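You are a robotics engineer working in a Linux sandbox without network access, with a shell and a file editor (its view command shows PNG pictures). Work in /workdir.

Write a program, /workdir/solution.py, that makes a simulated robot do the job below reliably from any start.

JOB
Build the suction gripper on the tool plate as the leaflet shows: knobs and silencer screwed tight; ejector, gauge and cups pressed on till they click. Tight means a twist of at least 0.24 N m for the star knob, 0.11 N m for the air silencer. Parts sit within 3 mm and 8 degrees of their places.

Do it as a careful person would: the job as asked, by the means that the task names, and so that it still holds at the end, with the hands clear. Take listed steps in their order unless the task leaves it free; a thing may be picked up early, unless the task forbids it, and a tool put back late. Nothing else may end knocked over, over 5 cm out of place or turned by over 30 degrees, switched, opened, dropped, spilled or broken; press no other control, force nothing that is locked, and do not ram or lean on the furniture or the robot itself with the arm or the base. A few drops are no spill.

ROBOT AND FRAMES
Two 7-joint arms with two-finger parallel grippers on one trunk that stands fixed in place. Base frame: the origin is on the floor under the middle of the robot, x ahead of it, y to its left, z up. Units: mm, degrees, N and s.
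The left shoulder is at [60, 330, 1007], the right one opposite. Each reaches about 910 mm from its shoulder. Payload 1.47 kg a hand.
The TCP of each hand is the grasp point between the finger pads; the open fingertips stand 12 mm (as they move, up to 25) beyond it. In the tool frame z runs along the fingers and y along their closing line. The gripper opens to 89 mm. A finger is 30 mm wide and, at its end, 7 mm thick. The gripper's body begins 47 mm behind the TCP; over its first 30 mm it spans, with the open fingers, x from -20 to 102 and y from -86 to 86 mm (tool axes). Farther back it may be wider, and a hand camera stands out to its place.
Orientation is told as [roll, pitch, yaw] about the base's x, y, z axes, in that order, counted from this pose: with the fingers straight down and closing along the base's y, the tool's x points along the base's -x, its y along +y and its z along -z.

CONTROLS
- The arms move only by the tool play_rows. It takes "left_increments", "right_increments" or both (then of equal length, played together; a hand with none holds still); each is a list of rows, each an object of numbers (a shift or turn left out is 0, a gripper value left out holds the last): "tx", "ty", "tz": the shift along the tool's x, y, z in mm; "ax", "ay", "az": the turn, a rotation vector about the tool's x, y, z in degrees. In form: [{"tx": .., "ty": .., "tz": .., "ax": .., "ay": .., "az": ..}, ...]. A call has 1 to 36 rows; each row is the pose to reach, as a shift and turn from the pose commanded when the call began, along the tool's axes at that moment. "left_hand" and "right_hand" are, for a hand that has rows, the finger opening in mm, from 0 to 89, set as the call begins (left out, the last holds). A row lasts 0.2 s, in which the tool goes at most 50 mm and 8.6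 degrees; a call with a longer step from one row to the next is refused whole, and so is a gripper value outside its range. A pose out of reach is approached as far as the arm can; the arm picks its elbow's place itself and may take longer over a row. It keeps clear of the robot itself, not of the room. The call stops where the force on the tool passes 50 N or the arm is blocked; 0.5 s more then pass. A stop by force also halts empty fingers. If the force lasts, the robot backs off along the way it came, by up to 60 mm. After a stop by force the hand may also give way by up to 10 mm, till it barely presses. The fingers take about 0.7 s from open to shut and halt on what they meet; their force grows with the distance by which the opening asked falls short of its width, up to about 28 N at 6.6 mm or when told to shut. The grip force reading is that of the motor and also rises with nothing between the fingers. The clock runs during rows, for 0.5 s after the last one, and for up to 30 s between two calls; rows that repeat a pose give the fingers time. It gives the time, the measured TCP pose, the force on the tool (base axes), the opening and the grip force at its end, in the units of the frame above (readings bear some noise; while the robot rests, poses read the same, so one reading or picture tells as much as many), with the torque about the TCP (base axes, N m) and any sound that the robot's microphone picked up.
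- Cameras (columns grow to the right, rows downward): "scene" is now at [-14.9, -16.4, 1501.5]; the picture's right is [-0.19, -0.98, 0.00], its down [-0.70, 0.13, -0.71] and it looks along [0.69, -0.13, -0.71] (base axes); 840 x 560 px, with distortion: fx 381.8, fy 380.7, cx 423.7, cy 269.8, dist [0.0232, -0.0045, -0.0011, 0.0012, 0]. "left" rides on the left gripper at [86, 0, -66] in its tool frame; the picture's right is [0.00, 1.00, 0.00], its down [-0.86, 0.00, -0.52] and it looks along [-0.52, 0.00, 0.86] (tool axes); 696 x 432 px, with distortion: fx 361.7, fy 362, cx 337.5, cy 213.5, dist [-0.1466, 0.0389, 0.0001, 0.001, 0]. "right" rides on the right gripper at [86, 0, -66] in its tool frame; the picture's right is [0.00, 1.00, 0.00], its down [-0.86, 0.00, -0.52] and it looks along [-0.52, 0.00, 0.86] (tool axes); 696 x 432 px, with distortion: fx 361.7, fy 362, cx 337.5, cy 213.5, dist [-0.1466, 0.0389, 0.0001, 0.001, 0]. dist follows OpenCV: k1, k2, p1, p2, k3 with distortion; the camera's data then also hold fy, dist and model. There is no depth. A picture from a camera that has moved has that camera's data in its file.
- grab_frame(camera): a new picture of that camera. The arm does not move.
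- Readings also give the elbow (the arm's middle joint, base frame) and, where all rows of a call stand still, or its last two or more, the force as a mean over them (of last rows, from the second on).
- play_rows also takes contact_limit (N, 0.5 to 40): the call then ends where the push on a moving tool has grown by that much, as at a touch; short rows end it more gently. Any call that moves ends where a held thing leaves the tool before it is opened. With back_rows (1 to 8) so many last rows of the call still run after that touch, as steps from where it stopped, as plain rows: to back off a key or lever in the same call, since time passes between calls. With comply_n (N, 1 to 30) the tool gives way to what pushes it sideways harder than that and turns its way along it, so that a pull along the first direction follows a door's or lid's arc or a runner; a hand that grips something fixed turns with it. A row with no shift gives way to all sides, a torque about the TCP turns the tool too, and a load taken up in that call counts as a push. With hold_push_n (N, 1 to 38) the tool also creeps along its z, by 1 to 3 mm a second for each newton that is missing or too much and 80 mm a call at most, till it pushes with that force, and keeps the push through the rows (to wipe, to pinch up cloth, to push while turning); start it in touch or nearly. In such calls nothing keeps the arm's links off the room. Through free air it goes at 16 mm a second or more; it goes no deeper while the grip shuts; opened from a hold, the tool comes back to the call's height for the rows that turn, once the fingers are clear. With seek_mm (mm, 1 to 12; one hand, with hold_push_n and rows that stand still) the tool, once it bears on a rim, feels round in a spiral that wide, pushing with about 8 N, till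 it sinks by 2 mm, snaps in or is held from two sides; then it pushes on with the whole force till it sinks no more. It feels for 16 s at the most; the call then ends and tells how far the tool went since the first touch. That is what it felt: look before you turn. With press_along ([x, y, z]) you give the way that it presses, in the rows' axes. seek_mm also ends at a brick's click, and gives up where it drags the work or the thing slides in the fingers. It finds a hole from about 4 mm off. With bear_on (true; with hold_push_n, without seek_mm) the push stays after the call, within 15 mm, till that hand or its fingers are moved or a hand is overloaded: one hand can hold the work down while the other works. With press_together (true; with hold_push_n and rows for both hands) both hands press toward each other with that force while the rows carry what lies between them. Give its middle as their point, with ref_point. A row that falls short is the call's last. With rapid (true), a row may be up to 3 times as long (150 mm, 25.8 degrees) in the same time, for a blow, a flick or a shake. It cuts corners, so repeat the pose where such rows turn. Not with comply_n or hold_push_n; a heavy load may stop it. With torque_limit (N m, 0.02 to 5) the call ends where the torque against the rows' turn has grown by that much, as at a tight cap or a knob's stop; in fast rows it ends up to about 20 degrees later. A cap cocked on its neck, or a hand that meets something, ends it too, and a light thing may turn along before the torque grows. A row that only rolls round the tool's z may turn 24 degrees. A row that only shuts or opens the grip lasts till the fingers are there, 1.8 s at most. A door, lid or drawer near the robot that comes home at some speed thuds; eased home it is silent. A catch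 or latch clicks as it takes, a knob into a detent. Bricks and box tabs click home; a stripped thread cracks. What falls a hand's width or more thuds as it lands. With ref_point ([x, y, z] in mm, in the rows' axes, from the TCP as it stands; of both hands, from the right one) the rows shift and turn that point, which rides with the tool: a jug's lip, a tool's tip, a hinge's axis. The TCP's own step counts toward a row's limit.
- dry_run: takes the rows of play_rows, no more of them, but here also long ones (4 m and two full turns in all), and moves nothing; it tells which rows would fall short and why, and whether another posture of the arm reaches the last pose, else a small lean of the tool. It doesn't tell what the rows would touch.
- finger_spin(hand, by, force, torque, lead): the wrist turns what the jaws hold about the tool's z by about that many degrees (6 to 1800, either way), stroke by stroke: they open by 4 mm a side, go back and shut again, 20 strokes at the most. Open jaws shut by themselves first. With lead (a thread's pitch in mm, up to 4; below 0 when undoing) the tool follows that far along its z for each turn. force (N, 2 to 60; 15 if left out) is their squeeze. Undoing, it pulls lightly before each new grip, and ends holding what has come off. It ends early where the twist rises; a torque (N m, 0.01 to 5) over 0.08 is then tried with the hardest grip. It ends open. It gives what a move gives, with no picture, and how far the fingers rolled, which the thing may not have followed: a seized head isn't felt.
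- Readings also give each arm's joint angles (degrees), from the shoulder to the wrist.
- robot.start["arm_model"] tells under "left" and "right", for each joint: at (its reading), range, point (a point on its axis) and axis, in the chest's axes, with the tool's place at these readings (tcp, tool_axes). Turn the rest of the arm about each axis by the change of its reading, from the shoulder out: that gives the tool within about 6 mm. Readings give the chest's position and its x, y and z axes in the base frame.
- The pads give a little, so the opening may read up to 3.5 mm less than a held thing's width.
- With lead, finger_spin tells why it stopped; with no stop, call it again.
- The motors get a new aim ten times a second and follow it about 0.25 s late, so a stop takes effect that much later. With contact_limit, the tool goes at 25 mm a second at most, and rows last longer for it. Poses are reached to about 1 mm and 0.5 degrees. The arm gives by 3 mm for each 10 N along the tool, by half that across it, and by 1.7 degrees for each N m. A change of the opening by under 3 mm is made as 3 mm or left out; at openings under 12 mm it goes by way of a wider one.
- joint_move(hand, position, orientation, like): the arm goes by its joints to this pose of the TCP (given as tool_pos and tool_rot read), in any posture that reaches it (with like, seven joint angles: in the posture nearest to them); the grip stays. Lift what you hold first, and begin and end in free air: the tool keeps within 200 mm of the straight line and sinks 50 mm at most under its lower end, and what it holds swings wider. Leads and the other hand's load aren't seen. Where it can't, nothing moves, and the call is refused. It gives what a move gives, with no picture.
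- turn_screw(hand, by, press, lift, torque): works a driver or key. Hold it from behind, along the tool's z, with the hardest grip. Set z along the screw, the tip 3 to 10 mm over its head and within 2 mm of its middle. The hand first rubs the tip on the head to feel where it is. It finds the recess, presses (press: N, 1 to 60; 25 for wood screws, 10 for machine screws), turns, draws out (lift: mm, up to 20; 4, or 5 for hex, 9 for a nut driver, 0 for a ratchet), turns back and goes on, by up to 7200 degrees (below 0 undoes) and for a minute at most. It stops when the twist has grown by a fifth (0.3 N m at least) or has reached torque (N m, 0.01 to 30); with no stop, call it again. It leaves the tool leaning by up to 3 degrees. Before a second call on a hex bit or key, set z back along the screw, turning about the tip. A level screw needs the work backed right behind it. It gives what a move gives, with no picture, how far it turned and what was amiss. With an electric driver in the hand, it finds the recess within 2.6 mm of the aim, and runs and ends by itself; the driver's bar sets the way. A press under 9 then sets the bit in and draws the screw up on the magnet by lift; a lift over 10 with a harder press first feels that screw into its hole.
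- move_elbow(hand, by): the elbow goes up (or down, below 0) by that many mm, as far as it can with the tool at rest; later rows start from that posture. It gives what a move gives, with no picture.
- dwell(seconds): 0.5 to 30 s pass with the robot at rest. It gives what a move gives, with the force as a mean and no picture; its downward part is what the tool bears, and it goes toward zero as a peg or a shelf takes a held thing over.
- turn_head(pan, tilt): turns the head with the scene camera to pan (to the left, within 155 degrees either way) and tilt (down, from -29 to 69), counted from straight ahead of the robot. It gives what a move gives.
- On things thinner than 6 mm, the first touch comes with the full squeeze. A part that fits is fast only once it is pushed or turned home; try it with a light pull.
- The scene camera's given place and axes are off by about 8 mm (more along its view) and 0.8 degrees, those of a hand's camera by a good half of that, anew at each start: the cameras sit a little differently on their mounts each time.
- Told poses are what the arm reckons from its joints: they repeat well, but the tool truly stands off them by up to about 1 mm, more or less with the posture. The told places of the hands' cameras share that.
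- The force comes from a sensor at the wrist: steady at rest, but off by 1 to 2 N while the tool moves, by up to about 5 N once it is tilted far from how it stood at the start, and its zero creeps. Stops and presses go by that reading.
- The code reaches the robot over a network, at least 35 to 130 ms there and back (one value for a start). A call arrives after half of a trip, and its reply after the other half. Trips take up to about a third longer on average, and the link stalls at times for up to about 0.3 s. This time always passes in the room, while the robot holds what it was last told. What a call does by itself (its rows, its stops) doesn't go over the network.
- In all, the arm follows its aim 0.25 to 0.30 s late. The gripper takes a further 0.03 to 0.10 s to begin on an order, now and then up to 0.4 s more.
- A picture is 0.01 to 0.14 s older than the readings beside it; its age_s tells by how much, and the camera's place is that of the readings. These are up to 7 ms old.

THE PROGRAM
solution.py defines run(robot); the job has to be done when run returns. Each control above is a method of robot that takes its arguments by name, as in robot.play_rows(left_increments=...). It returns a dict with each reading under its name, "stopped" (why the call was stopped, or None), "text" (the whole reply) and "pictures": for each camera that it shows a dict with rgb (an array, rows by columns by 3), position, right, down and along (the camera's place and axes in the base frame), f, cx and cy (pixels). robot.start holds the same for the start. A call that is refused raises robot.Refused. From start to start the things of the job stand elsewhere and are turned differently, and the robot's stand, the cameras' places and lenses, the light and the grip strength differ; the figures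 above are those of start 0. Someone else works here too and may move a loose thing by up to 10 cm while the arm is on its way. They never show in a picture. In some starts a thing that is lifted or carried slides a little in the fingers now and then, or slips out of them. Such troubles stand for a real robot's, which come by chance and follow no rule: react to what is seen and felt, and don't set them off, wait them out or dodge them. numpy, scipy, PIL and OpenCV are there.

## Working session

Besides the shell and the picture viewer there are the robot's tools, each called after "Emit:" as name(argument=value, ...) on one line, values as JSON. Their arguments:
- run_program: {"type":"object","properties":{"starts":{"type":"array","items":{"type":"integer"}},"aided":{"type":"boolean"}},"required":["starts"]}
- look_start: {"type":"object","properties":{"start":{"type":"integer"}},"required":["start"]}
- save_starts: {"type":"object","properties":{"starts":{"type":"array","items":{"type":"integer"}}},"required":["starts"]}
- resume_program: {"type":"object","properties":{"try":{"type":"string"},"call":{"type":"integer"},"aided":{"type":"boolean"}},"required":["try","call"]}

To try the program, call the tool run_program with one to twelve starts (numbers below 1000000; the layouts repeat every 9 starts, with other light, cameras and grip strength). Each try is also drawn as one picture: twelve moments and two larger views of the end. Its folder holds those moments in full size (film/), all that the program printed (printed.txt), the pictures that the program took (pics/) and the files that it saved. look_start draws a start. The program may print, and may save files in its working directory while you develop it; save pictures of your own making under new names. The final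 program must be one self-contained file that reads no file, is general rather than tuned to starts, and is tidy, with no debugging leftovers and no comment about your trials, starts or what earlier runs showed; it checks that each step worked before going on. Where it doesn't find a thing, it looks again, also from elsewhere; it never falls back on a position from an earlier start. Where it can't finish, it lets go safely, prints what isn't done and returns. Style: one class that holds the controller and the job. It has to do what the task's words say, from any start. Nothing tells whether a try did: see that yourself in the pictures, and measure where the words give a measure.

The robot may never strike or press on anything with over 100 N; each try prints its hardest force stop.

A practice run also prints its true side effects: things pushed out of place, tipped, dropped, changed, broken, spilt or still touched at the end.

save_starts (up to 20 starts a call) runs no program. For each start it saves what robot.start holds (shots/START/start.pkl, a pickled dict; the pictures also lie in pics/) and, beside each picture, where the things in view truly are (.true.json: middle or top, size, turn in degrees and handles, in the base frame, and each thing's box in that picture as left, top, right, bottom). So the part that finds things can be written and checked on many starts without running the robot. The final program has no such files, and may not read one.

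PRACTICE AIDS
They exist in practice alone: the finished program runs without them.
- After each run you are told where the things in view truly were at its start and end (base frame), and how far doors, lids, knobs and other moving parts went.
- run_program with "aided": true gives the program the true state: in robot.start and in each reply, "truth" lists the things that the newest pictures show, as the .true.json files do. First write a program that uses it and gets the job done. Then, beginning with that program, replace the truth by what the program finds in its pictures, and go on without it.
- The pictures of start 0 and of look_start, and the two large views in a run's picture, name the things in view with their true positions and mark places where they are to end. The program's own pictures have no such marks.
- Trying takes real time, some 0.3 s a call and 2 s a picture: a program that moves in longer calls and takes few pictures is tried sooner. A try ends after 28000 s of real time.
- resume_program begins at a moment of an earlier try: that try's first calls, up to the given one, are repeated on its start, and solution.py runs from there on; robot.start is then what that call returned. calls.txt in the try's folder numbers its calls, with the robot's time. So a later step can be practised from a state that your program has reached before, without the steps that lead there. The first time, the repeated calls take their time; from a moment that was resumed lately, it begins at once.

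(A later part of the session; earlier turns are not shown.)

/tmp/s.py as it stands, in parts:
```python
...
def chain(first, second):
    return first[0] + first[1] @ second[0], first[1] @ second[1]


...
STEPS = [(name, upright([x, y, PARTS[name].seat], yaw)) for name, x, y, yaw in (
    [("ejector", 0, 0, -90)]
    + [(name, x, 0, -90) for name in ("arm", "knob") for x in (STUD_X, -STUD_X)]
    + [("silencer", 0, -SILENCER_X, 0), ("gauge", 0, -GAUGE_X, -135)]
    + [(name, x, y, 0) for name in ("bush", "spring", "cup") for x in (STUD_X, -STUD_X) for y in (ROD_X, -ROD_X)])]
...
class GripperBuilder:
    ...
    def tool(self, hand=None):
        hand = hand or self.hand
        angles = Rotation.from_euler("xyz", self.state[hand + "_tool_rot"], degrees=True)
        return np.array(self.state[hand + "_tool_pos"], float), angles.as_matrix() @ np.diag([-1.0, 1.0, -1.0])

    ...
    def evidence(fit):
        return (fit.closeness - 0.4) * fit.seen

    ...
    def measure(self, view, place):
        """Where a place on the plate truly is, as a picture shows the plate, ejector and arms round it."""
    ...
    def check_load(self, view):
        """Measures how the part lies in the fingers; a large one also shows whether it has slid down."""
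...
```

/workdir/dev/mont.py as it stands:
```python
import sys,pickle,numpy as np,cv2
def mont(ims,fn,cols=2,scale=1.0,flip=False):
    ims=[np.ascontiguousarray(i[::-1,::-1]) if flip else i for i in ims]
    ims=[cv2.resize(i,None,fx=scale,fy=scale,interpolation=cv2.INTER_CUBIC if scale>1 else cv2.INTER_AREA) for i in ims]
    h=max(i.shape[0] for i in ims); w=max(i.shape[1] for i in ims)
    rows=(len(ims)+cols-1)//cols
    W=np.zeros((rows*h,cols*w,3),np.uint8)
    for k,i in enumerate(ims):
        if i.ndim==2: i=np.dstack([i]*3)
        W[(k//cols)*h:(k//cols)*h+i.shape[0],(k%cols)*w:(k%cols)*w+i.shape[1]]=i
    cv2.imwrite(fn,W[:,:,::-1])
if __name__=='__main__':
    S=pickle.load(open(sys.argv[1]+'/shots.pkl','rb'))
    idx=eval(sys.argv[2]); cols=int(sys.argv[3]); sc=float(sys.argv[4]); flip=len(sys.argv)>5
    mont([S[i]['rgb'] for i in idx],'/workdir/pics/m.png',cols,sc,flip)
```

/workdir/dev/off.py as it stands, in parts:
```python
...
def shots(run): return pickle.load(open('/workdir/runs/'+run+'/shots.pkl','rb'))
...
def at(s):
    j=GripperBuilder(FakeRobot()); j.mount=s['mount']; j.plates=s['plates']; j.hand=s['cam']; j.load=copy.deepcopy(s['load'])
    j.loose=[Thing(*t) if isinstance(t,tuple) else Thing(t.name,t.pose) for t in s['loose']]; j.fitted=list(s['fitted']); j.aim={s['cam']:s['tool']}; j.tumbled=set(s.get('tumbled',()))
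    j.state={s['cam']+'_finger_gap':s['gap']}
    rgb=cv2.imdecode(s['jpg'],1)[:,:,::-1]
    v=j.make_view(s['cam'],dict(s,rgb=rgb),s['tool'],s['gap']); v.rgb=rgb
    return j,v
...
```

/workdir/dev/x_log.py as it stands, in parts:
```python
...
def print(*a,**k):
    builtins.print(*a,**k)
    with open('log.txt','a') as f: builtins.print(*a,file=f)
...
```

View /workdir/pics/m.png

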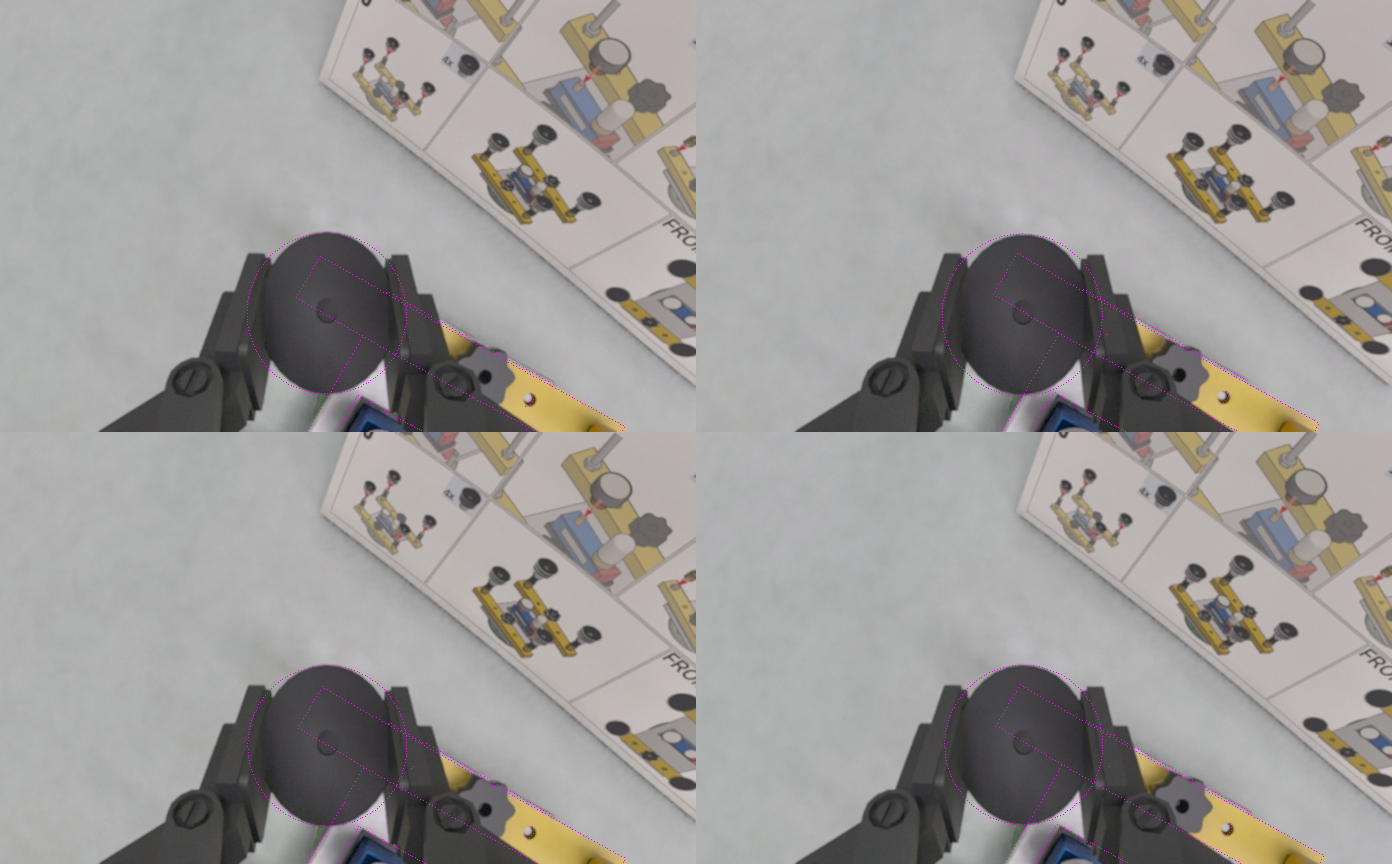

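```bash
cd /workdir/dev; cat > t94.py <<'E'
from off import *
from multiprocessing import Pool
import os
def one(d):
    out=[]
    try: S=shots(d); H=pickle.load(open('/workdir/runs/'+d+'/hist.pkl','rb'))
    except Exception: return out
    for k,s in enumerate(S):
        if s['by']!='bring' or not s['load'] or s['load'].name not in('cup','gauge','bush','spring'): continue
        step=len(s['fitted']); name,spot=STEPS[step]
        nxt=S[k+1]['n'] if k+1<len(S) else 1e9
        hs=[h for h in H if s['n']<h[0]<nxt and h[1]=='play_rows']; hand=s['cam']
        op=next((i for i,h in enumerate(hs) if hand+'_hand' in h[2]),None)
        if op is None: continue
        ok=any('heard: snap' in h[3]['text'] for h in hs[:op]) or name in('bush','spring')
        j,v=at(s); j.state=dict(hs[op-1][3]); end=j.tool(); j.state[hand+'_finger_gap']=s['gap']
        try: j.check_load(v)
        except Trouble: continue
        place=chain(j.plate,spot); L=[]; of=j.fit
        def fit(*a,**k): r=of(*a,**k); L.append(r); return r
        j.fit=fit; j.measure(v,place)
        true=chain(end,j.load.grip)[0]-place[0]
        out.append(dict(run=d,k=k,step=step,ok=ok and abs(true[2])<5,true=true,fits=[((r.pose[0]-place[0]),r.support,r.seen,j.evidence(r)) for r in L]))
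    return out
if __name__=='__main__':
    D=[d for d in sorted(os.listdir('/workdir/runs')) if d[:3] in('036','038','042','048','050','054','055')]
    with Pool(2) as P: R=sum(P.map(one,D,1),[])
    pickle.dump(R,open('/tmp/meas.pkl','wb')); print(len(R))
E
time python3 t94.py; cat > t95.py <<'E'
import pickle,numpy as np
np.set_printoptions(precision=1,suppress=True,linewidth=170)
R=pickle.load(open('/tmp/meas.pkl','rb'))
def pick(r,th,mins=40):
    n,*f=r['fits']; f=max(f,key=lambda x:x[3]); x=f if f[3]>n[3]+th(n[2]) else n
    ok=x[2]>=mins and x[1]>0.6 and np.linalg.norm(x[0][:2])<min(2+x[2]/35,8)
    return x[0][:2] if ok else np.zeros(2)
V={'none':lambda r:np.zeros(2),'cur':lambda r:pick(r,lambda s:15),'rel.12':lambda r:pick(r,lambda s:min(15,.12*s)),'rel.12/30':lambda r:pick(r,lambda s:min(15,.12*s),30),'3':lambda r:pick(r,lambda s:3,30)}
for step in (6,15,16,17,18):
    Q=[r for r in R if r['step']==step and r['ok']]
    print(step,len(Q),'seen',np.percentile([r['fits'][0][2] for r in Q],[5,50,95]))
    for k,f in V.items():
        e=np.array([f(r)-r['true'][:2] for r in Q]); n=np.linalg.norm(e,axis=1); print('   %10s'%k,'mean',e.mean(0),'p50 %.2f p90 %.2f max %.2f'%tuple(np.percentile(n,[50,90,100])))
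E
python3 t95.py
```

```text
1066
6 82 seen [312.3 348.5 384.9]
         none mean [-0.5 -1.1] p50 1.32 p90 1.95 max 2.78
          cur mean [-0.5 -1. ] p50 1.21 p90 1.85 max 3.06
       rel.12 mean [-0.5 -1. ] p50 1.21 p90 1.85 max 3.06
    rel.12/30 mean [-0.5 -1. ] p50 1.21 p90 1.85 max 3.06
            3 mean [-0.5 -1. ] p50 1.21 p90 1.85 max 3.06
15 81 seen [ 5. 27. 43.]
         none mean [-0.5 -0.1] p50 0.88 p90 1.63 max 3.07
          cur mean [-0.5 -0.1] p50 0.88 p90 1.63 max 3.07
       rel.12 mean [-0.5 -0.1] p50 0.88 p90 1.63 max 3.07
    rel.12/30 mean [-0.5 -0.1] p50 0.88 p90 1.56 max 3.07
            3 mean [-0.5 -0.1] p50 0.88 p90 1.56 max 3.07
16 81 seen [ 79.  92. 104.]
         none mean [-0.4  0.2] p50 0.88 p90 1.53 max 2.51
          cur mean [-0.4  0.2] p50 0.74 p90 1.36 max 1.68
       rel.12 mean [-0.4  0.2] p50 0.74 p90 1.36 max 1.68
    rel.12/30 mean [-0.4  0.2] p50 0.74 p90 1.36 max 1.68
            3 mean [-0.4  0.2] p50 0.74 p90 1.36 max 1.68
17 81 seen [105. 117. 125.]
         none mean [-0.5  0. ] p50 0.85 p90 1.30 max 2.53
          cur mean [-0.4  0.2] p50 0.77 p90 1.25 max 1.72
       rel.12 mean [-0.4  0.2] p50 0.77 p90 1.25 max 1.72
    rel.12/30 mean [-0.4  0.2] p50 0.77 p90 1.25 max 1.72
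            3 mean [-0.4  0.2] p50 0.77 p90 1.25 max 1.72
18 80 seen [219.8 237.  249.1]
         none mean [-0.1  0.3] p50 0.65 p90 1.20 max 2.33
          cur mean [ 0.1 -0. ] p50 0.55 p90 1.13 max 1.72
       rel.12 mean [ 0.1 -0. ] p50 0.55 p90 1.13 max 1.72
    rel.12/30 mean [ 0.1 -0. ] p50 0.55 p90 1.13 max 1.72
            3 mean [ 0.1 -0. ] p50 0.55 p90 1.13 max 1.72
real	4m29.976s
user	8m40.860s
sys	0m1.678s
```

```bash
cd /workdir && ls && ls src dev | head -150 && wc -l src/* && cat dev/mk.sh
```

```text
dev
pics
runs
shots
solution.py
src
src_v0
src_v1
src_v2
src_v3
src_v4
src_v5
src_v6
src_v7
src_v8
start0
dev:
ba.py
ba1.py
ba2.py
base.py
cal.pkl
col.py
drag.py
e1.py
e2.py
e3.py
e4.py
edge.py
full.py
geo.py
kin.py
lint.py
m2.py
mk.sh
mont.py
odd.sh
odd2.sh
off.py
pop.py
res.sh
resume.py
seq.py
simrep.sh
sub.py
t1.py
t10.py
t11.py
t12.py
t13.py
t14.py
t15.py
t16.py
t17.py
t18.py
t19.py
t2.py
t20.py
t21.py
t22.py
t23.py
t24.py
t25.py
t26.py
t27.py
t28.py
t29.py
t3.py
t30.py
t31.py
t32.py
t33.py
t34.py
t35.py
t36.py
t37.py
t38.py
t4.py
t40.py
t41.py
t42.py
t43.py
t44.py
t45.py
t46.py
t47.py
t48.py
t49.py
t5.py
t50.py
t51.py
t52.py
t53.py
t54.py
t55.py
t56.py
t57.py
t58.py
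t59.py
t6.py
t60.py
t61.py
t62.py
t7.py
t70.py
t71.py
t72.py
t73.py
t74.py
t75.py
t76.py
t77.py
t78.py
t79.py
t8.py
t80.py
t81.py
t82.py
t83.py
t9.py
t90.py
t91.py
t92.py
t93.py
t94.py
t95.py
v.py
x1.py
x2.py
x3.py
x4.py
x5.py
x6.py
x7.py
x8.py
x9.py
x_common.py
x_log.py

src:
a_head.py
b_motion.py
c_vision.py
d_plan.py
e_find.py
f_carry.py
g_join.py
z_run.py
   307 src/a_head.py
   295 src/b_motion.py
   361 src/c_vision.py
   298 src/d_plan.py
   130 src/e_find.py
   188 src/f_carry.py
   275 src/g_join.py
     4 src/z_run.py
  1858 total
cd /workdir; cat src/[a-z]_*.py > /tmp/s.py; python3 dev/lint.py /tmp/s.py
if [ "$1" = clean ]; then cp /tmp/s.py solution.py; else cat src/[a-y]_*.py dev/x_log.py dev/$1.py > solution.py; fi
```

```bash
cd /workdir && cp -r src src_v9 && cat src/a_head.py src/b_motion.py
```

```text
"""Builds the suction gripper on the tool plate, step by step as its leaflet shows.

Both hands work leaning outward with their cameras on top: that gives the reach for the far
side of the plate, and the cameras then look almost straight down.  Things are found by colour
and measured by fitting the edges of a small solid model to the picture.
Units are mm, degrees, N and N m.  A pose is a pair (position, rotation matrix).
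"""
import re
from collections import Counter
from contextlib import suppress
from itertools import product
from types import SimpleNamespace

import cv2
import numpy as np
from scipy.ndimage import gaussian_filter, gaussian_filter1d, map_coordinates
from scipy.spatial import ConvexHull
from scipy.spatial.transform import Rotation

UP = np.array([0.0, 0.0, 1.0])


def turn(vector):
    return Rotation.from_rotvec(vector, degrees=True).as_matrix()


def turn_between(first, second):
    """Rotation vector that takes one orientation to another, in base axes."""
    return Rotation.from_matrix(second @ first.T).as_rotvec(degrees=True)


def lean(heading, tilt):
    """Tool orientation with the fingers tilted from straight down toward a heading."""
    return turn(heading * UP) @ turn([0, -tilt, 0]) @ np.diag([1.0, -1.0, -1.0])


def upright(position, yaw=0.0):
    return np.array(position, float), turn(yaw * UP)


def chain(first, second):
    return first[0] + first[1] @ second[0], first[1] @ second[1]


def inverse(pose):
    return -pose[1].T @ pose[0], pose[1].T


def shifted(pose, shift):
    return pose[0] + shift, pose[1]


def placed(pose, points):
    return np.asarray(points, float) @ pose[1].T + pose[0]


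def about(pose, point, angle):
    """A pose turned about the vertical through a point."""
    rotation = turn(angle * UP)
    return point + rotation @ (pose[0] - point), rotation @ pose[1]


def at_height(pose, height):
    return np.r_[pose[0][:2], height], pose[1]


def apart(first, second):
    """The level distance between two poses."""
    return float(np.linalg.norm(first[0][:2] - second[0][:2]))


def bearing(vector):
    return float(np.degrees(np.arctan2(vector[1], vector[0])))


def yaw_of(pose):
    return bearing(pose[1][:, 0])


def heading_of(tool):
    return bearing(tool[1][:, 1]) + 90


def tilt_of(pose):
    return float(np.degrees(np.arccos(np.clip(pose[1][2, 2], -1, 1))))


def standing(pose):
    return tilt_of(pose) < 15


def plumb(pose):
    return abs(pose[1][2, 2]) > 0.95


def wrap(angle, period=360.0):
    return (angle + period / 2) % period - period / 2


def box(xs, ys, zs):
    return np.array([(x, y, z) for x in xs for y in ys for z in zs], float)


def rings(*profile, x=0.0, y=0.0):
    """Points on level circles, each given as (radius, height)."""
    angle = np.radians(np.arange(0, 360, 7.5))
    return np.vstack([np.c_[x + r * np.cos(angle), y + r * np.sin(angle), np.full(48, float(z))]
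                      for r, z in profile])


def lobe(index):
    """One of the seven lobes of the star knob."""
    angle = np.linspace(-1, 1, 9) * np.pi / 7
    radius = 17 + 1.85 * np.cos(7 * angle) + 0.15 * np.cos(14 * angle)
    angle = angle + index * 2 * np.pi / 7
    rim = np.vstack([np.c_[radius * np.cos(angle), radius * np.sin(angle)], [[0, 0]]])
    return np.vstack([np.c_[rim, np.full(10, z)] for z in (10, 19.5)])


def skeleton(pieces):
    """Points about 3 mm apart along all edges of some convex pieces."""
    points = []
    for piece in pieces:
        corners = piece[ConvexHull(piece, qhull_options="QJ").simplices]
        for first, second in zip(corners.reshape(-1, 3), np.roll(corners, 1, axis=1).reshape(-1, 3)):
            points.append(np.linspace(first, second, 2 + int(np.linalg.norm(second - first) / 3)))
    points = np.vstack(points)
    return points[np.unique(np.floor(points / 4), axis=0, return_index=True)[1]]


def fingertip(gap):
    """How far the fingertips stand beyond the TCP; they swing on 55 mm links."""
    return 24.3 - 55 + np.sqrt(55 ** 2 - (gap / 2 - 9) ** 2)


# The parts' dimensions, from the middle of their undersides.
PLATE_HEIGHT, FRAME_HEIGHT = 45.0, 7.0
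STUD_X, STUD_TOP, PIN_Y, PIN_TOP = 70.0, 26.0, 45.0, 12.0
ARM_TOP, ROD_X, NUT_TOP, ROD_TOP = 16.0, 97.0, 21.0, 75.0
EJECTOR_TOP, GAUGE_X, SILENCER_X = 26.0, -29.0, 25.0

# A model lists convex pieces: (points, paint, role).  The outline of a "body" or a "floor" shows
# where no other body covers it, a "mark" is a patch on a top face and a "sole" one on an underside,
# and a "screen" hides them all.
MODELS = {
    "plate": [(box((-86.8, 86.8), (-65, 65), (0,)), "light", "floor"),
              (box((-17.4, 17.4), (-48.3, 48.3), (0, FRAME_HEIGHT)), "dark", "body"),
              (box((-14, 14), (-63.1, -51), (0,)), "red", "floor")]
    + [(rings((4, 0), (4, top), x=x, y=y), None, "screen") for x in (-STUD_X, STUD_X)
       for y, top in ((-PIN_Y, PIN_TOP), (0, STUD_TOP), (PIN_Y, PIN_TOP))],
    "ejector": [(box((-44, 44), (-13.5, 13.5), (0.5, EJECTOR_TOP - 0.3)), "vivid", "body"),
                (box((37, 45), (-14, 14), (8, EJECTOR_TOP)), "red", "body"),
                (box((37, 45), (-14, 14), (EJECTOR_TOP,)), "red", "mark")]
    + [(rings(*profile, x=x), "yellow", role) for x, r, top in ((GAUGE_X, 3.4, 38), (SILENCER_X, 4.5, 34))
       for profile, role in (([(r, EJECTOR_TOP), (r, top)], "body"), ([(r, top)], "mark"))],
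    "arm": [(box((-115, 115), (-15, 15), (0, ARM_TOP)), "yellow", "body")]
    + [(rings((r, ARM_TOP), x=x), "dark", "mark") for x, r in ((-PIN_Y, 4.2), (0, 4.5), (PIN_Y, 4.2))]
    + [(rings(*profile, x=x), None, "screen") for x in (-ROD_X, ROD_X)
       for profile in (((9, ARM_TOP), (9, NUT_TOP)), ((4, NUT_TOP), (4, ROD_TOP)))],
    "knob": [(lobe(index), "black", "body") for index in range(7)]
    + [(rings((8.7, 0), (8.7, 8)), "black", "body"), (rings((13, 19.5), (13, 22)), None, "body"),
       (rings((4.2, 22)), "pit", "mark")],
    "silencer": [(rings((11.8, 39)), "light", "mark"), (rings((12.3, 0), (12.3, 38.5)), None, "body")],
    "gauge": [(rings((16.8, 26)), "light", "mark"), (rings((17.7, 10), (17.7, 25.5)), None, "body"),
              (rings((9.5, 0), (9.5, 10)), None, "body")],
    "bush": [(rings((9.5, 0), (9.5, 16)), "yellow", "body"), (rings((5.1, 16)), "pit", "mark")],
    "spring": [(rings((8, 1.5), (8, 24.5)), "green", "body")],
    "cup": [(rings((23.85, 39.5), (22, 29), (21, 20)), "black", "body"),
            (rings((11, 0), (11, 15)), None, "body")],
}

# How the parts look when they have fallen over.
FALLEN_MODELS = {
    "ejector": MODELS["ejector"],
    "arm": MODELS["arm"][:1] + [(points, "odd", "body") for points, _, _ in MODELS["arm"][4:]],
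    "knob": MODELS["knob"] + [(rings((5.2, 0)), "pit", "sole")],
    "silencer": [(rings((12.4, 0), (12.4, 10)), "yellow", "body"), (rings((12, 10), (12, 39)), "odd", "body"),
                 (rings((12.4, 0)), "yellow", "sole"), (rings((6, 0)), "pit", "sole")],
    "gauge": [(rings((9.9, 0), (9.9, 12)), "yellow", "body"), (rings((17.9, 12), (17.9, 25)), "odd", "body"),
              (rings((9.9, 0)), "yellow", "sole"), (rings((4.6, 0)), "pit", "sole"),
              (rings((16.8, 26)), "light", "mark")],
    "bush": MODELS["bush"] + [(rings((5.1, 0)), "pit", "sole")],
    "spring": [(rings((7.3, 0.5), (7.3, 25.5)), "green", "body")],
    "cup": [(rings(*profile), "black", "body") for profile in (
        ((24, 39.5), (16, 33)), ((16, 33), (22, 28), (16, 23)), ((16, 23), (21, 19), (15, 14.5)))]
    + [(rings((11, 0), (11, 14.5)), None, "body"), (rings((11, 0)), "bright", "sole")],
}

SOLIDS = {name: [points for points, _, role in model if role in ("body", "screen")] for name, model in MODELS.items()}
SOLIDS["plate"] += [box((-87, 87), (-65, 65), (-12, 0)), rings((62, -PLATE_HEIGHT), (62, -12))]
SKELETONS = {name: skeleton(pieces) for name, pieces in SOLIDS.items()}

# For each kind of part: its colour seen from above; its width between
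# the pads, its height, the height of the fingers' lowest corner on it and the hand's tilts to choose
# from; and the height of its underside over the plate where it lands on a rim,
# where it first stops when it has found its way, and where it is home.
PARTS = {row[0]: SimpleNamespace(**dict(zip(
    ("name", "paint", "width", "height", "low", "tilts", "rim", "entry", "seat"), row)),
    round=row[0] not in ("ejector", "arm")) for row in (
    ("ejector", "blue", 28, 26, 12.5, (40,), FRAME_HEIGHT, 2.0, 0.0),
    ("arm", "yellow", 30, 16, 2.5, (25,), STUD_TOP, 0.0, 0.0),
    ("knob", "black", 35, 22, 4.0, (35, 40), STUD_TOP, 23.7, ARM_TOP),
    ("silencer", "light", 24.5, 40, 12.0, (35, 45, 55), 34.0, 31.0, EJECTOR_TOP),
    ("gauge", "light", 35, 26, 6.0, (35, 45, 55), 38.0, 35.4, EJECTOR_TOP),
    ("bush", "yellow", 19, 16, 2.0, (40, 35, 45, 25), ROD_TOP, NUT_TOP, NUT_TOP),
    ("spring", "green", 17, 26, 4.0, (40, 35, 45, 25), ROD_TOP, 37.0, 37.0),
    ("cup", "black", 45, 40, 14.0, (40, 35, 45, 25), ROD_TOP, 73.3, 63.0))}

# For each kind of part when it has fallen: the colour to look for, the rolls about its x at which
# it comes to rest, and the stems by which it is turned upright (their x, span in z and thickness).
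FALLS = {row[0]: SimpleNamespace(**dict(zip(("paint", "rolls", "stems", "span", "width"), row[1:]))) for row in (
    ("ejector", "blue", (90, -90), (GAUGE_X,), (27, 38), 8),
    ("arm", "yellow", (90, -90), (-ROD_X, ROD_X), (28, 58), 8),
    ("knob", "black", (46, 90, 180), (0,), (9, 21), 35),
    ("silencer", "yellow", (90, 180), (0,), (5, 35), 24.5),
    ("gauge", "yellow", (50, 90, 180), (0,), (11, 25), 35),
    ("bush", "yellow", (90,), (0,), (1, 15), 19),
    ("spring", "green", (90,), (0,), (2, 24), 17),
    ("cup", "black", (62, 87, 180), (0,), (18, 40), 45))}

# For each thread: the strokes that it takes, the twist that ends a quick stroke, and the step
# and the twist with which it is then made tight.
THREADS = {"knob": SimpleNamespace(strokes=27, snug=0.2, step=6.0, firm=0.34),
           "silencer": SimpleNamespace(strokes=13, snug=0.15, step=3.0, firm=0.2)}
STROKE = 3 * 180 / 7    # leaves the star knob's lobes square to the fingers for the next stroke

# The leaflet's steps: each part with its pose on the plate.
STEPS = [(name, upright([x, y, PARTS[name].seat], yaw)) for name, x, y, yaw in (
    [("ejector", 0, 0, -90)]
    + [(name, x, 0, -90) for name in ("arm", "knob") for x in (STUD_X, -STUD_X)]
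    + [("silencer", 0, -SILENCER_X, 0), ("gauge", 0, -GAUGE_X, -135)]
    + [(name, x, y, 0) for name in ("bush", "spring", "cup") for x in (STUD_X, -STUD_X) for y in (ROD_X, -ROD_X)])]

# Offsets at which a part is tried when it lands on a rim.
SEARCH = [np.zeros(3)] + [turn(360 * k / count * UP) @ [radius, 0, 0]
                          for radius, count in ((1.6, 5), (3.0, 9)) for k in range(count)]

# Where the bench is looked over from: ahead, outward and up from the plate, inward heading and tilt.
NEAR_LOOKOUTS = [(ahead, 280, 200, 0, 33) for ahead in (50, -60, -170)]
FAR_LOOKOUTS = ([(ahead, outward, 200, 0, 33) for ahead, outward in ((-40, 60), (80, 180), (-170, 90), (-170, 450),
                                                                     (20, 450))]
                + [(-20, 200, 90, 70, 55), (-200, 40, 90, 0, 55), (60, 190, 110, 45, 55)])

# The spots on the bench, in the plate's frame, to which a part may be moved to make room round it.
SPOTS = box(range(-170, 31, 20), np.r_[-470:-129:20, 130:471:20], (-PLATE_HEIGHT,))
BENCH_ASIDE = 635.0       # what lies farther aside from the plate is not on this bench
LEAFLET_AHEAD = 125.0     # nothing is carried past the plate farther ahead than this, where the leaflet stands
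SQUASH = {"cup": 10.0}    # how far a soft part gives in the grip

# How well a pixel matches a paint, from a picture in which the bench is (1, 1, 1),
# and the score above which it belongs to a patch of that paint.
PAINTS = {
    "light": (lambda r, g, b, grey: grey - 1 + (r + b) / 2 - g, 0.16),
    "dark": (lambda r, g, b, grey: 1 - grey, 0.42),
    "black": (lambda r, g, b, grey: 1 - grey - 3 * np.maximum(np.maximum(g, b) - r - 0.06, 0), 0.42),
    "pit": (lambda r, g, b, grey: -0.6 * np.log(grey + 0.05), None),
    "bright": (lambda r, g, b, grey: grey, None),
    "odd": (lambda r, g, b, grey: np.abs(grey - 1) + np.abs(r - g) + np.abs(b - g), 0.42),
    "yellow": (lambda r, g, b, grey: (np.minimum(r, 1.25 * g) - b) / (grey + 0.3), 0.22),
    "green": (lambda r, g, b, grey: np.minimum(g - r, 2 * (g - b)) / (grey + 0.3), 0.17),
    "blue": (lambda r, g, b, grey: (b - r) / (grey + 0.3), 0.3),
    "red": (lambda r, g, b, grey: (r - g) / (grey + 0.3), 0.3),
    "vivid": (lambda r, g, b, grey: np.abs(b - r) / (grey + 0.3), None),
}

HIDDEN = 0.45    # what a pixel that can't be seen counts for in a mask of one paint

SHOULDER = {"left": np.array([60.0, 330.0, 1007.0]), "right": np.array([60.0, -330.0, 1007.0])}
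WRIST_BACK, WRIST_OFFSET = 247.0, 76.0
EASY_REACH, FULL_REACH = 620.0, 647.0    # from the shoulder to the wrist
JOINT_EASE = np.array([120, np.inf, 120, np.inf, 110, 30, 150])    # the angle at which a joint adds 1 to the strain
EASY, STRAINED = 2.0, 5.0
PLAY, ROOM = 9.0, 10.0    # the fingers' extra opening round a part; the clearance worth having
MARGIN = 12.0             # how far the hand and its load keep from things on their way
SAG = 10.0                # and how far the load may have slid down unnoticed
SIDE = {"left": 1, "right": -1}
NOMINAL_MOUNT = (np.array([86.0, 0.0, -66.0]), turn(90 * UP) @ turn([-31.12, 0, 0]))
ROW_KEYS = ("tx", "ty", "tz", "ax", "ay", "az")


def middle_of(name, pose):
    return placed(pose, [0, 0, PARTS[name].height / 2])


def bottom_of(name, pose):
    """The height of a part's lowest point."""
    return pose[0][2] if standing(pose) else min(placed(pose, points)[:, 2].min() for points in SOLIDS[name])


def resting(name, rotation, anchor, point, level):
    """The pose of a part that rests on a level with its own point anchor over a point."""
    pose = np.r_[point[:2] - (rotation @ anchor)[:2], 0], rotation
    return shifted(pose, (level - bottom_of(name, pose)) * UP)


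def cloud(things):
    """Points on some things, given as (name, pose)."""
    return np.vstack([placed(pose, SKELETONS[name]) for name, pose in things])


def hand_boxes(gap):
    """One finger and the hand's body, as boxes (lowest corner, highest corner) in the tool frame."""
    tip, sections = fingertip(gap), ((15, 7, 0, 18), (15, 12, 18, 38), (17, 22, 38, 48), (18, 34, 48, 72))
    finger = [((-wide, gap / 2, tip - back), (wide, gap / 2 + thick, tip - front))
              for wide, thick, front, back in sections]
    body = [((-20, -gap / 2 - 42, -77), (102, gap / 2 + 42, -47)), ((-45, -60, -260), (105, 60, -77))]
    return np.array(finger + body)


class Thing:
    """A part that lies about."""

    def __init__(self, name, pose):
        self.name, self.pose = name, pose


class Trouble(Exception):
    """A step did not work out."""


class OutOfReach(Trouble):
    """The arm fell short of a pose."""
< truncated lines 323-330 >
...oth arms and does the job."""

    def __init__(self, robot):
        self.robot = robot
        self.state = robot.start
        self.aim = {hand: self.tool(hand) for hand in SIDE}
        self.arms = {hand: SimpleNamespace(**{key: np.array(value) for key, value in arm.items()})
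                     for hand, arm in robot.start["arm_model"].items()}
        self.mount = {hand: NOMINAL_MOUNT for hand in SIDE}
        self.plates = {}                # the plate's pose as each hand's camera measures it
        self.hand = "right"             # the hand at work
        self.load = None                # the part that it holds
        self.loose = []                 # the parts seen lying about
        self.fitted = []                # (name, pose on the plate) of the parts put on
        self.done = 0                   # the number of steps finished
        self.clue = None                # where a part was last let go of, lost or missed
        self.tumbled = set()            # the kinds of part of which one may have fallen over
        self.written_off = Counter()    # the parts that a full search has not found
        self.misses = []                # (name, pose) of the parts that weren't there, or couldn't be got at
        self.balked = []                # the tool poses at which taking a part has failed
        self.bare = np.zeros(len(SPOTS), bool)    # the spots where bare bench has been seen
        self.clicked = False            # whether the part that was brought last has been heard to click home
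        self.strokes = 0                # the strokes with which it has been screwed
        self.sprung = None              # the tool's pose when a push fit was heard to spring open

    @property
    def plate(self):
        return self.plates[self.hand]

    @property
    def bench(self):
        return self.plate[0][2] - PLATE_HEIGHT

    def assembly(self, steps=None):
        """The plate and the parts put on so far, or in some steps, as (name, pose in the base frame)."""
        return [("plate", self.plate)] + [(name, chain(self.plate, pose)) for name, pose in steps or self.fitted]

    def stock(self, but=None):
        """The loose parts, save one, as (name, pose)."""
        return [(thing.name, thing.pose) for thing in self.loose if thing is not but]

    # ---------------------------------------------------------------- moving

    def tool(self, hand=None):
        hand = hand or self.hand
        angles = Rotation.from_euler("xyz", self.state[hand + "_tool_rot"], degrees=True)
        return np.array(self.state[hand + "_tool_pos"], float), angles.as_matrix() @ np.diag([-1.0, 1.0, -1.0])

    def gap(self, hand=None):
        return float(self.state[(hand or self.hand) + "_finger_gap"])

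    def force(self):
        return np.array(self.state[self.hand + "_ft_force"], float)

    def twist(self, point):
        """The torque on the tool about the vertical through a point."""
        return self.state[self.hand + "_wrist_torque"][2] + np.cross(self.tool()[0] - point, self.force())[2] / 1000

    @property
    def here(self):
        return self.aim[self.hand]

    @staticmethod
    def line(start, end, step=35.0, swing=7.0):
        """Poses from start to end, no more than step mm and swing degrees apart."""
        shift, rotation = end[0] - start[0], turn_between(start[1], end[1])
        count = int(np.ceil(max(np.linalg.norm(shift) / step, np.linalg.norm(rotation) / swing, 1)))
        return [(start[0] + shift * k / count, turn(rotation * k / count) @ start[1]) for k in range(1, count + 1)]

    def through(self, start, poses, step=35.0, rest=0):
        """Poses from a start through some others in straight lines, with rest repeats of each of those."""
        return [each for first, second in zip([start, *poses], poses)
                for each in self.line(first, second, step) + [second] * rest]

    def rows(self, hand, path):
        steps = [chain(inverse(self.aim[hand]), pose) for pose in path]
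        return [dict(zip(ROW_KEYS, np.r_[shift, turn_between(np.eye(3), rotation)].tolist()))
                for shift, rotation in steps]

    def call(self, control, **order):
        try:
            return getattr(self.robot, control)(**order)
        except self.robot.Refused as refusal:
            raise Trouble(f"a move was refused ({refusal})") from refusal

    def play(self, paths, gap=None, **options):
        """Plays a list of tool poses for each hand in paths; returns why it stopped, or None."""
        count = max(len(path) for path in paths.values())
        paths = {hand: path + path[-1:] * (count - len(path)) for hand, path in paths.items()}
        if gap is not None:
            options.update({hand + "_hand": float(gap) for hand in paths})
        for first in range(0, count, 36):
            rows = {hand + "_increments": self.rows(hand, path[first:first + 36]) for hand, path in paths.items()}
            self.state = self.call("play_rows", **rows, **options)
            for sound in re.findall("snap|click|pop", "".join(re.findall("heard:.*", self.state["text"]))):
                self.clicked = sound != "pop"
                self.sprung = self.sprung if self.clicked else self.tool()
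            stopped, short = self.state["stopped"], "hand out of reach" in self.state["text"]
            for hand, path in paths.items():
                start, end, tool = self.aim[hand], path[first:first + 36][-1], self.tool(hand)
                way = end[0] - start[0]
                if stopped and "row's line" in stopped and np.allclose(start[1], end[1], atol=1e-3):
                    self.aim[hand] = shifted(start, way * (way @ (tool[0] - start[0])) / max(way @ way, 1e-9))
                else:
                    self.aim[hand] = tool if stopped or short else end
            if stopped and "left the tool" in stopped:
                raise self.slipped()
            if short:
                raise OutOfReach("a pose is out of reach")
            if stopped:
                return stopped
        return None

    def slipped(self):
        """Takes note that the load has been lost; returns the trouble to raise."""
        self.tumbled |= {self.load.name} if self.load else set()
        self.load, self.clue = None, self.tool()[0]
        return Trouble("a part slipped out of the fingers")

    def go(self, *poses, gap=None, step=35.0, rest=1):
        """Goes through poses in straight lines, staying rest rows at each; nothing should stop it."""
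        stopped = self.play({self.hand: self.through(self.here, poses, step, rest)}, gap)
        if stopped:
            raise Trouble("a move was " + stopped.split(";")[0])

    def feel(self, shift, limit=4.0, step=3.0):
        """Moves straight by a shift, or until it touches something; tells whether it did."""
        return bool(self.play({self.hand: self.line(self.here, shifted(self.here, shift), step)},
                              contact_limit=limit))

    def set_gap(self, gap):
        self.play({self.hand: [self.here] * 2}, gap)

    def settle(self, pose):
        """Goes to a pose in free air and works off what error is left."""
        self.go(pose, step=15)
        if np.linalg.norm(self.tool()[0] - pose[0]) > 2.5:
            self.aim[self.hand] = self.tool()
            self.go(pose)
        for _ in range(3):
            error, twist = pose[0] - self.tool()[0], turn_between(self.tool()[1], pose[1])
            if np.linalg.norm(error) < 0.35 and np.linalg.norm(twist) < 0.35:
                break
            if np.linalg.norm(error) > 4:
                raise Trouble("the hand is held off its pose")
            self.go((self.here[0] + 0.8 * error, turn(0.8 * twist) @ self.here[1]))

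    # ---------------------------------------------------------------- travelling

    def kinematics(self, angles):
        """The tool's pose at some joint angles, and how it moves with each joint (m and rad for a rad)."""
        arm, pose, joints = self.arms[self.hand], upright(self.state["chest position"]), []
        for point, axis, rotation in zip(arm.point, arm.axis, turn(arm.axis * (angles - arm.at)[:, None])):
            joints.append((placed(pose, point), pose[1] @ axis))
            pose = chain(pose, (point - rotation @ point, rotation))
        tool, (points, axes) = chain(pose, (arm.tcp, arm.tool_axes.T)), np.swapaxes(joints, 0, 1)
        return tool, np.c_[np.cross(axes, tool[0] - points) / 1000, axes].T

    def postures(self, path):
        """The joint angles with which the arm would follow some poses, up to where it would fall short."""
        angles = np.array(self.state[self.hand + "_joint angles"], float)
        tool, slopes = self.kinematics(angles)
        for pose in path:
            for _ in range(12):
                error = np.r_[(pose[0] - tool[0]) / 1000, np.radians(turn_between(tool[1], pose[1]))]
                if np.linalg.norm(error) < 0.002:
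                    break
                step = np.degrees(slopes.T @ np.linalg.solve(slopes @ slopes.T + 1e-4 * np.eye(6), error))
                angles = np.clip(angles + step / max(np.abs(step).max() / 17, 1), *self.arms[self.hand].range.T)
                tool, slopes = self.kinematics(angles)
            else:
                return
            yield angles

    def strain(self, route, sequel):
        """How far a route and the moves after it would wind up the arm, and how fast its joints would turn."""
        path = self.through(route[-1], sequel)
        postures = np.array(list(self.postures(route + path)))
        if len(postures) < len(route + path):
            return np.inf
        wound = postures[len(route) - 1:] / JOINT_EASE
        wound[:, 5] = np.minimum(wound[:, 5], 0)
        haste = max(np.abs(np.diff(postures, axis=0)).max() - 25, 0) / 20
        return (wound ** 2).sum(axis=1).max() + haste ** 2 + len(route) / 100

    def detours(self, pose):
        """The ways to turn the hand on the spot; each leads past the straight wrist on another side."""
        outward = bearing(pose[0] - SHOULDER[self.hand])
        turns = [[], [(heading_of(pose), 10)]]
        turns += [[(outward + aside, 48), (outward + aside, 10)] for aside in (50, -50, 0)]
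        detours = [[(pose[0], lean(heading, tilt)) for heading, tilt in each] for each in turns]
        return [detour for detour in detours if all(self.reaches(self.hand, each) for each in detour)]

    def route(self, poses, gap, points):
        """Steps by way of some poses to over the last one, as high as some points on the way ask for."""
        step = 20.0 if self.load else 35.0
        stops = self.through(at_height(self.here, 0), [at_height(pose, 0) for pose in [self.here] + poses], step)
        for index, stop in enumerate(stops[1:-1] if self.load else [], 1):
            front = placed(chain(stop, self.load.grip), SKELETONS[self.load.name])[:, 0].max()
            stops[index] = shifted(stop, (min(self.plate[0][0] + LEAFLET_AHEAD - front, 0), 0, 0))
        heights = np.array([self.headroom(stop, gap, points) for stop in stops])
        heights[0], heights[-1] = max(heights[0], self.here[0][2]), max(heights[-1], poses[-1][0][2])
        rows = np.arange(len(stops))
        heights = (heights - step * np.abs(rows - rows[:, None])).max(axis=1)
        heights = np.minimum(np.maximum.accumulate(heights), np.maximum.accumulate(heights[::-1])[::-1])
        return [at_height(stop, height) for stop, height in zip(stops, heights)]

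    def feasible(self, path):
        """Whether the arm can follow some poses from its present posture."""
        rows = self.rows(self.hand, path[::-1][::1 + len(path) // 37][::-1])
        return "fall short" not in self.call("dry_run", **{self.hand + "_increments": rows})["text"]

    def easiest_route(self, goal, gap, sequel):
        """The route to over a pose that strains the arm least, or little enough, as (strain, route)."""
        points, options = cloud(self.assembly() + self.stock()), []
        ways = [first + last[::-1] for first, last in product(self.detours(self.here), self.detours(goal))]
        for way in sorted(ways, key=len):
            route = self.route(way + [goal], gap, points)
            strain = self.strain(route, sequel)
            if strain >= EASY:
                options.append((strain, route))
            elif self.feasible(route + sequel):
                return strain, route
        options = sorted(options, key=lambda option: option[0])[:5]
        return next((option for option in options if self.feasible(option[1] + sequel)), (np.inf, None))

    def travel(self, goal, gap=None, land=True, sequel=()):
        """Goes to a pose, or as near over it as is safe, so that the arm can go on through some more poses."""
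        wish = goal, max(self.gap(), gap or 0), [goal] * land + list(sequel)
        strain, route = self.easiest_route(*wish)
        if strain > STRAINED and not self.load:
            self.unwind()
            strain, route = self.easiest_route(*wish)
        if route is None:
            raise OutOfReach("no route was found")
        if (gap or 0) > self.gap() + 3 and route[0][0][2] > self.here[0][2] + 5:
            self.go(route[0])
        self.go(route[0], *route, route[-1], *[goal if land else route[-1]] * 2, gap=gap,
                step=30 if self.load else 50, rest=0)

    def unwind(self):
        """Draws the empty hand up and back into free air, and from there to rest."""
        position, high = self.here[0], self.bench + 260
        square = about(self.here, position, bearing(position - SHOULDER[self.hand]) - heading_of(self.here))
        for pose in (shifted(self.here, 50 * UP), at_height(square, max(position[2] + 50, high - 80)),
                     (np.r_[min(position[0], 600), position[1], high], square[1])):
            with suppress(OutOfReach):
                self.go(pose, step=25)
        if self.here[0][2] < high - 80:
            raise OutOfReach("the arm can't get clear")
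        self.swing_to_rest()

    def swing_to_rest(self):
        """Goes to rest by the arm's joints, which end near the middles of their ranges."""
        position, rotation = self.rest_pose(self.hand)
        angles = Rotation.from_matrix(rotation @ np.diag([-1.0, 1.0, -1.0])).as_euler("xyz", degrees=True)
        self.state = self.call("joint_move", hand=self.hand, position=position.tolist(), orientation=angles.tolist(),
                               like=[0, 0, 0, 125, 0, 25, 0])
        self.aim[self.hand] = self.tool()

    @staticmethod
    def rest_pose(hand):
        return np.array([560.0, 350.0 * SIDE[hand], 1010.0]), lean(0, 31)

    def park(self):
        if self.hand in self.plates and np.linalg.norm(self.here[0] - self.rest_pose(self.hand)[0]) > 5:
            self.travel(self.rest_pose(self.hand))

    def use(self, hand):
        """Puts a hand to work, with the other one out of its way."""
        if hand != self.hand:
            self.park()
            self.hand = hand
```

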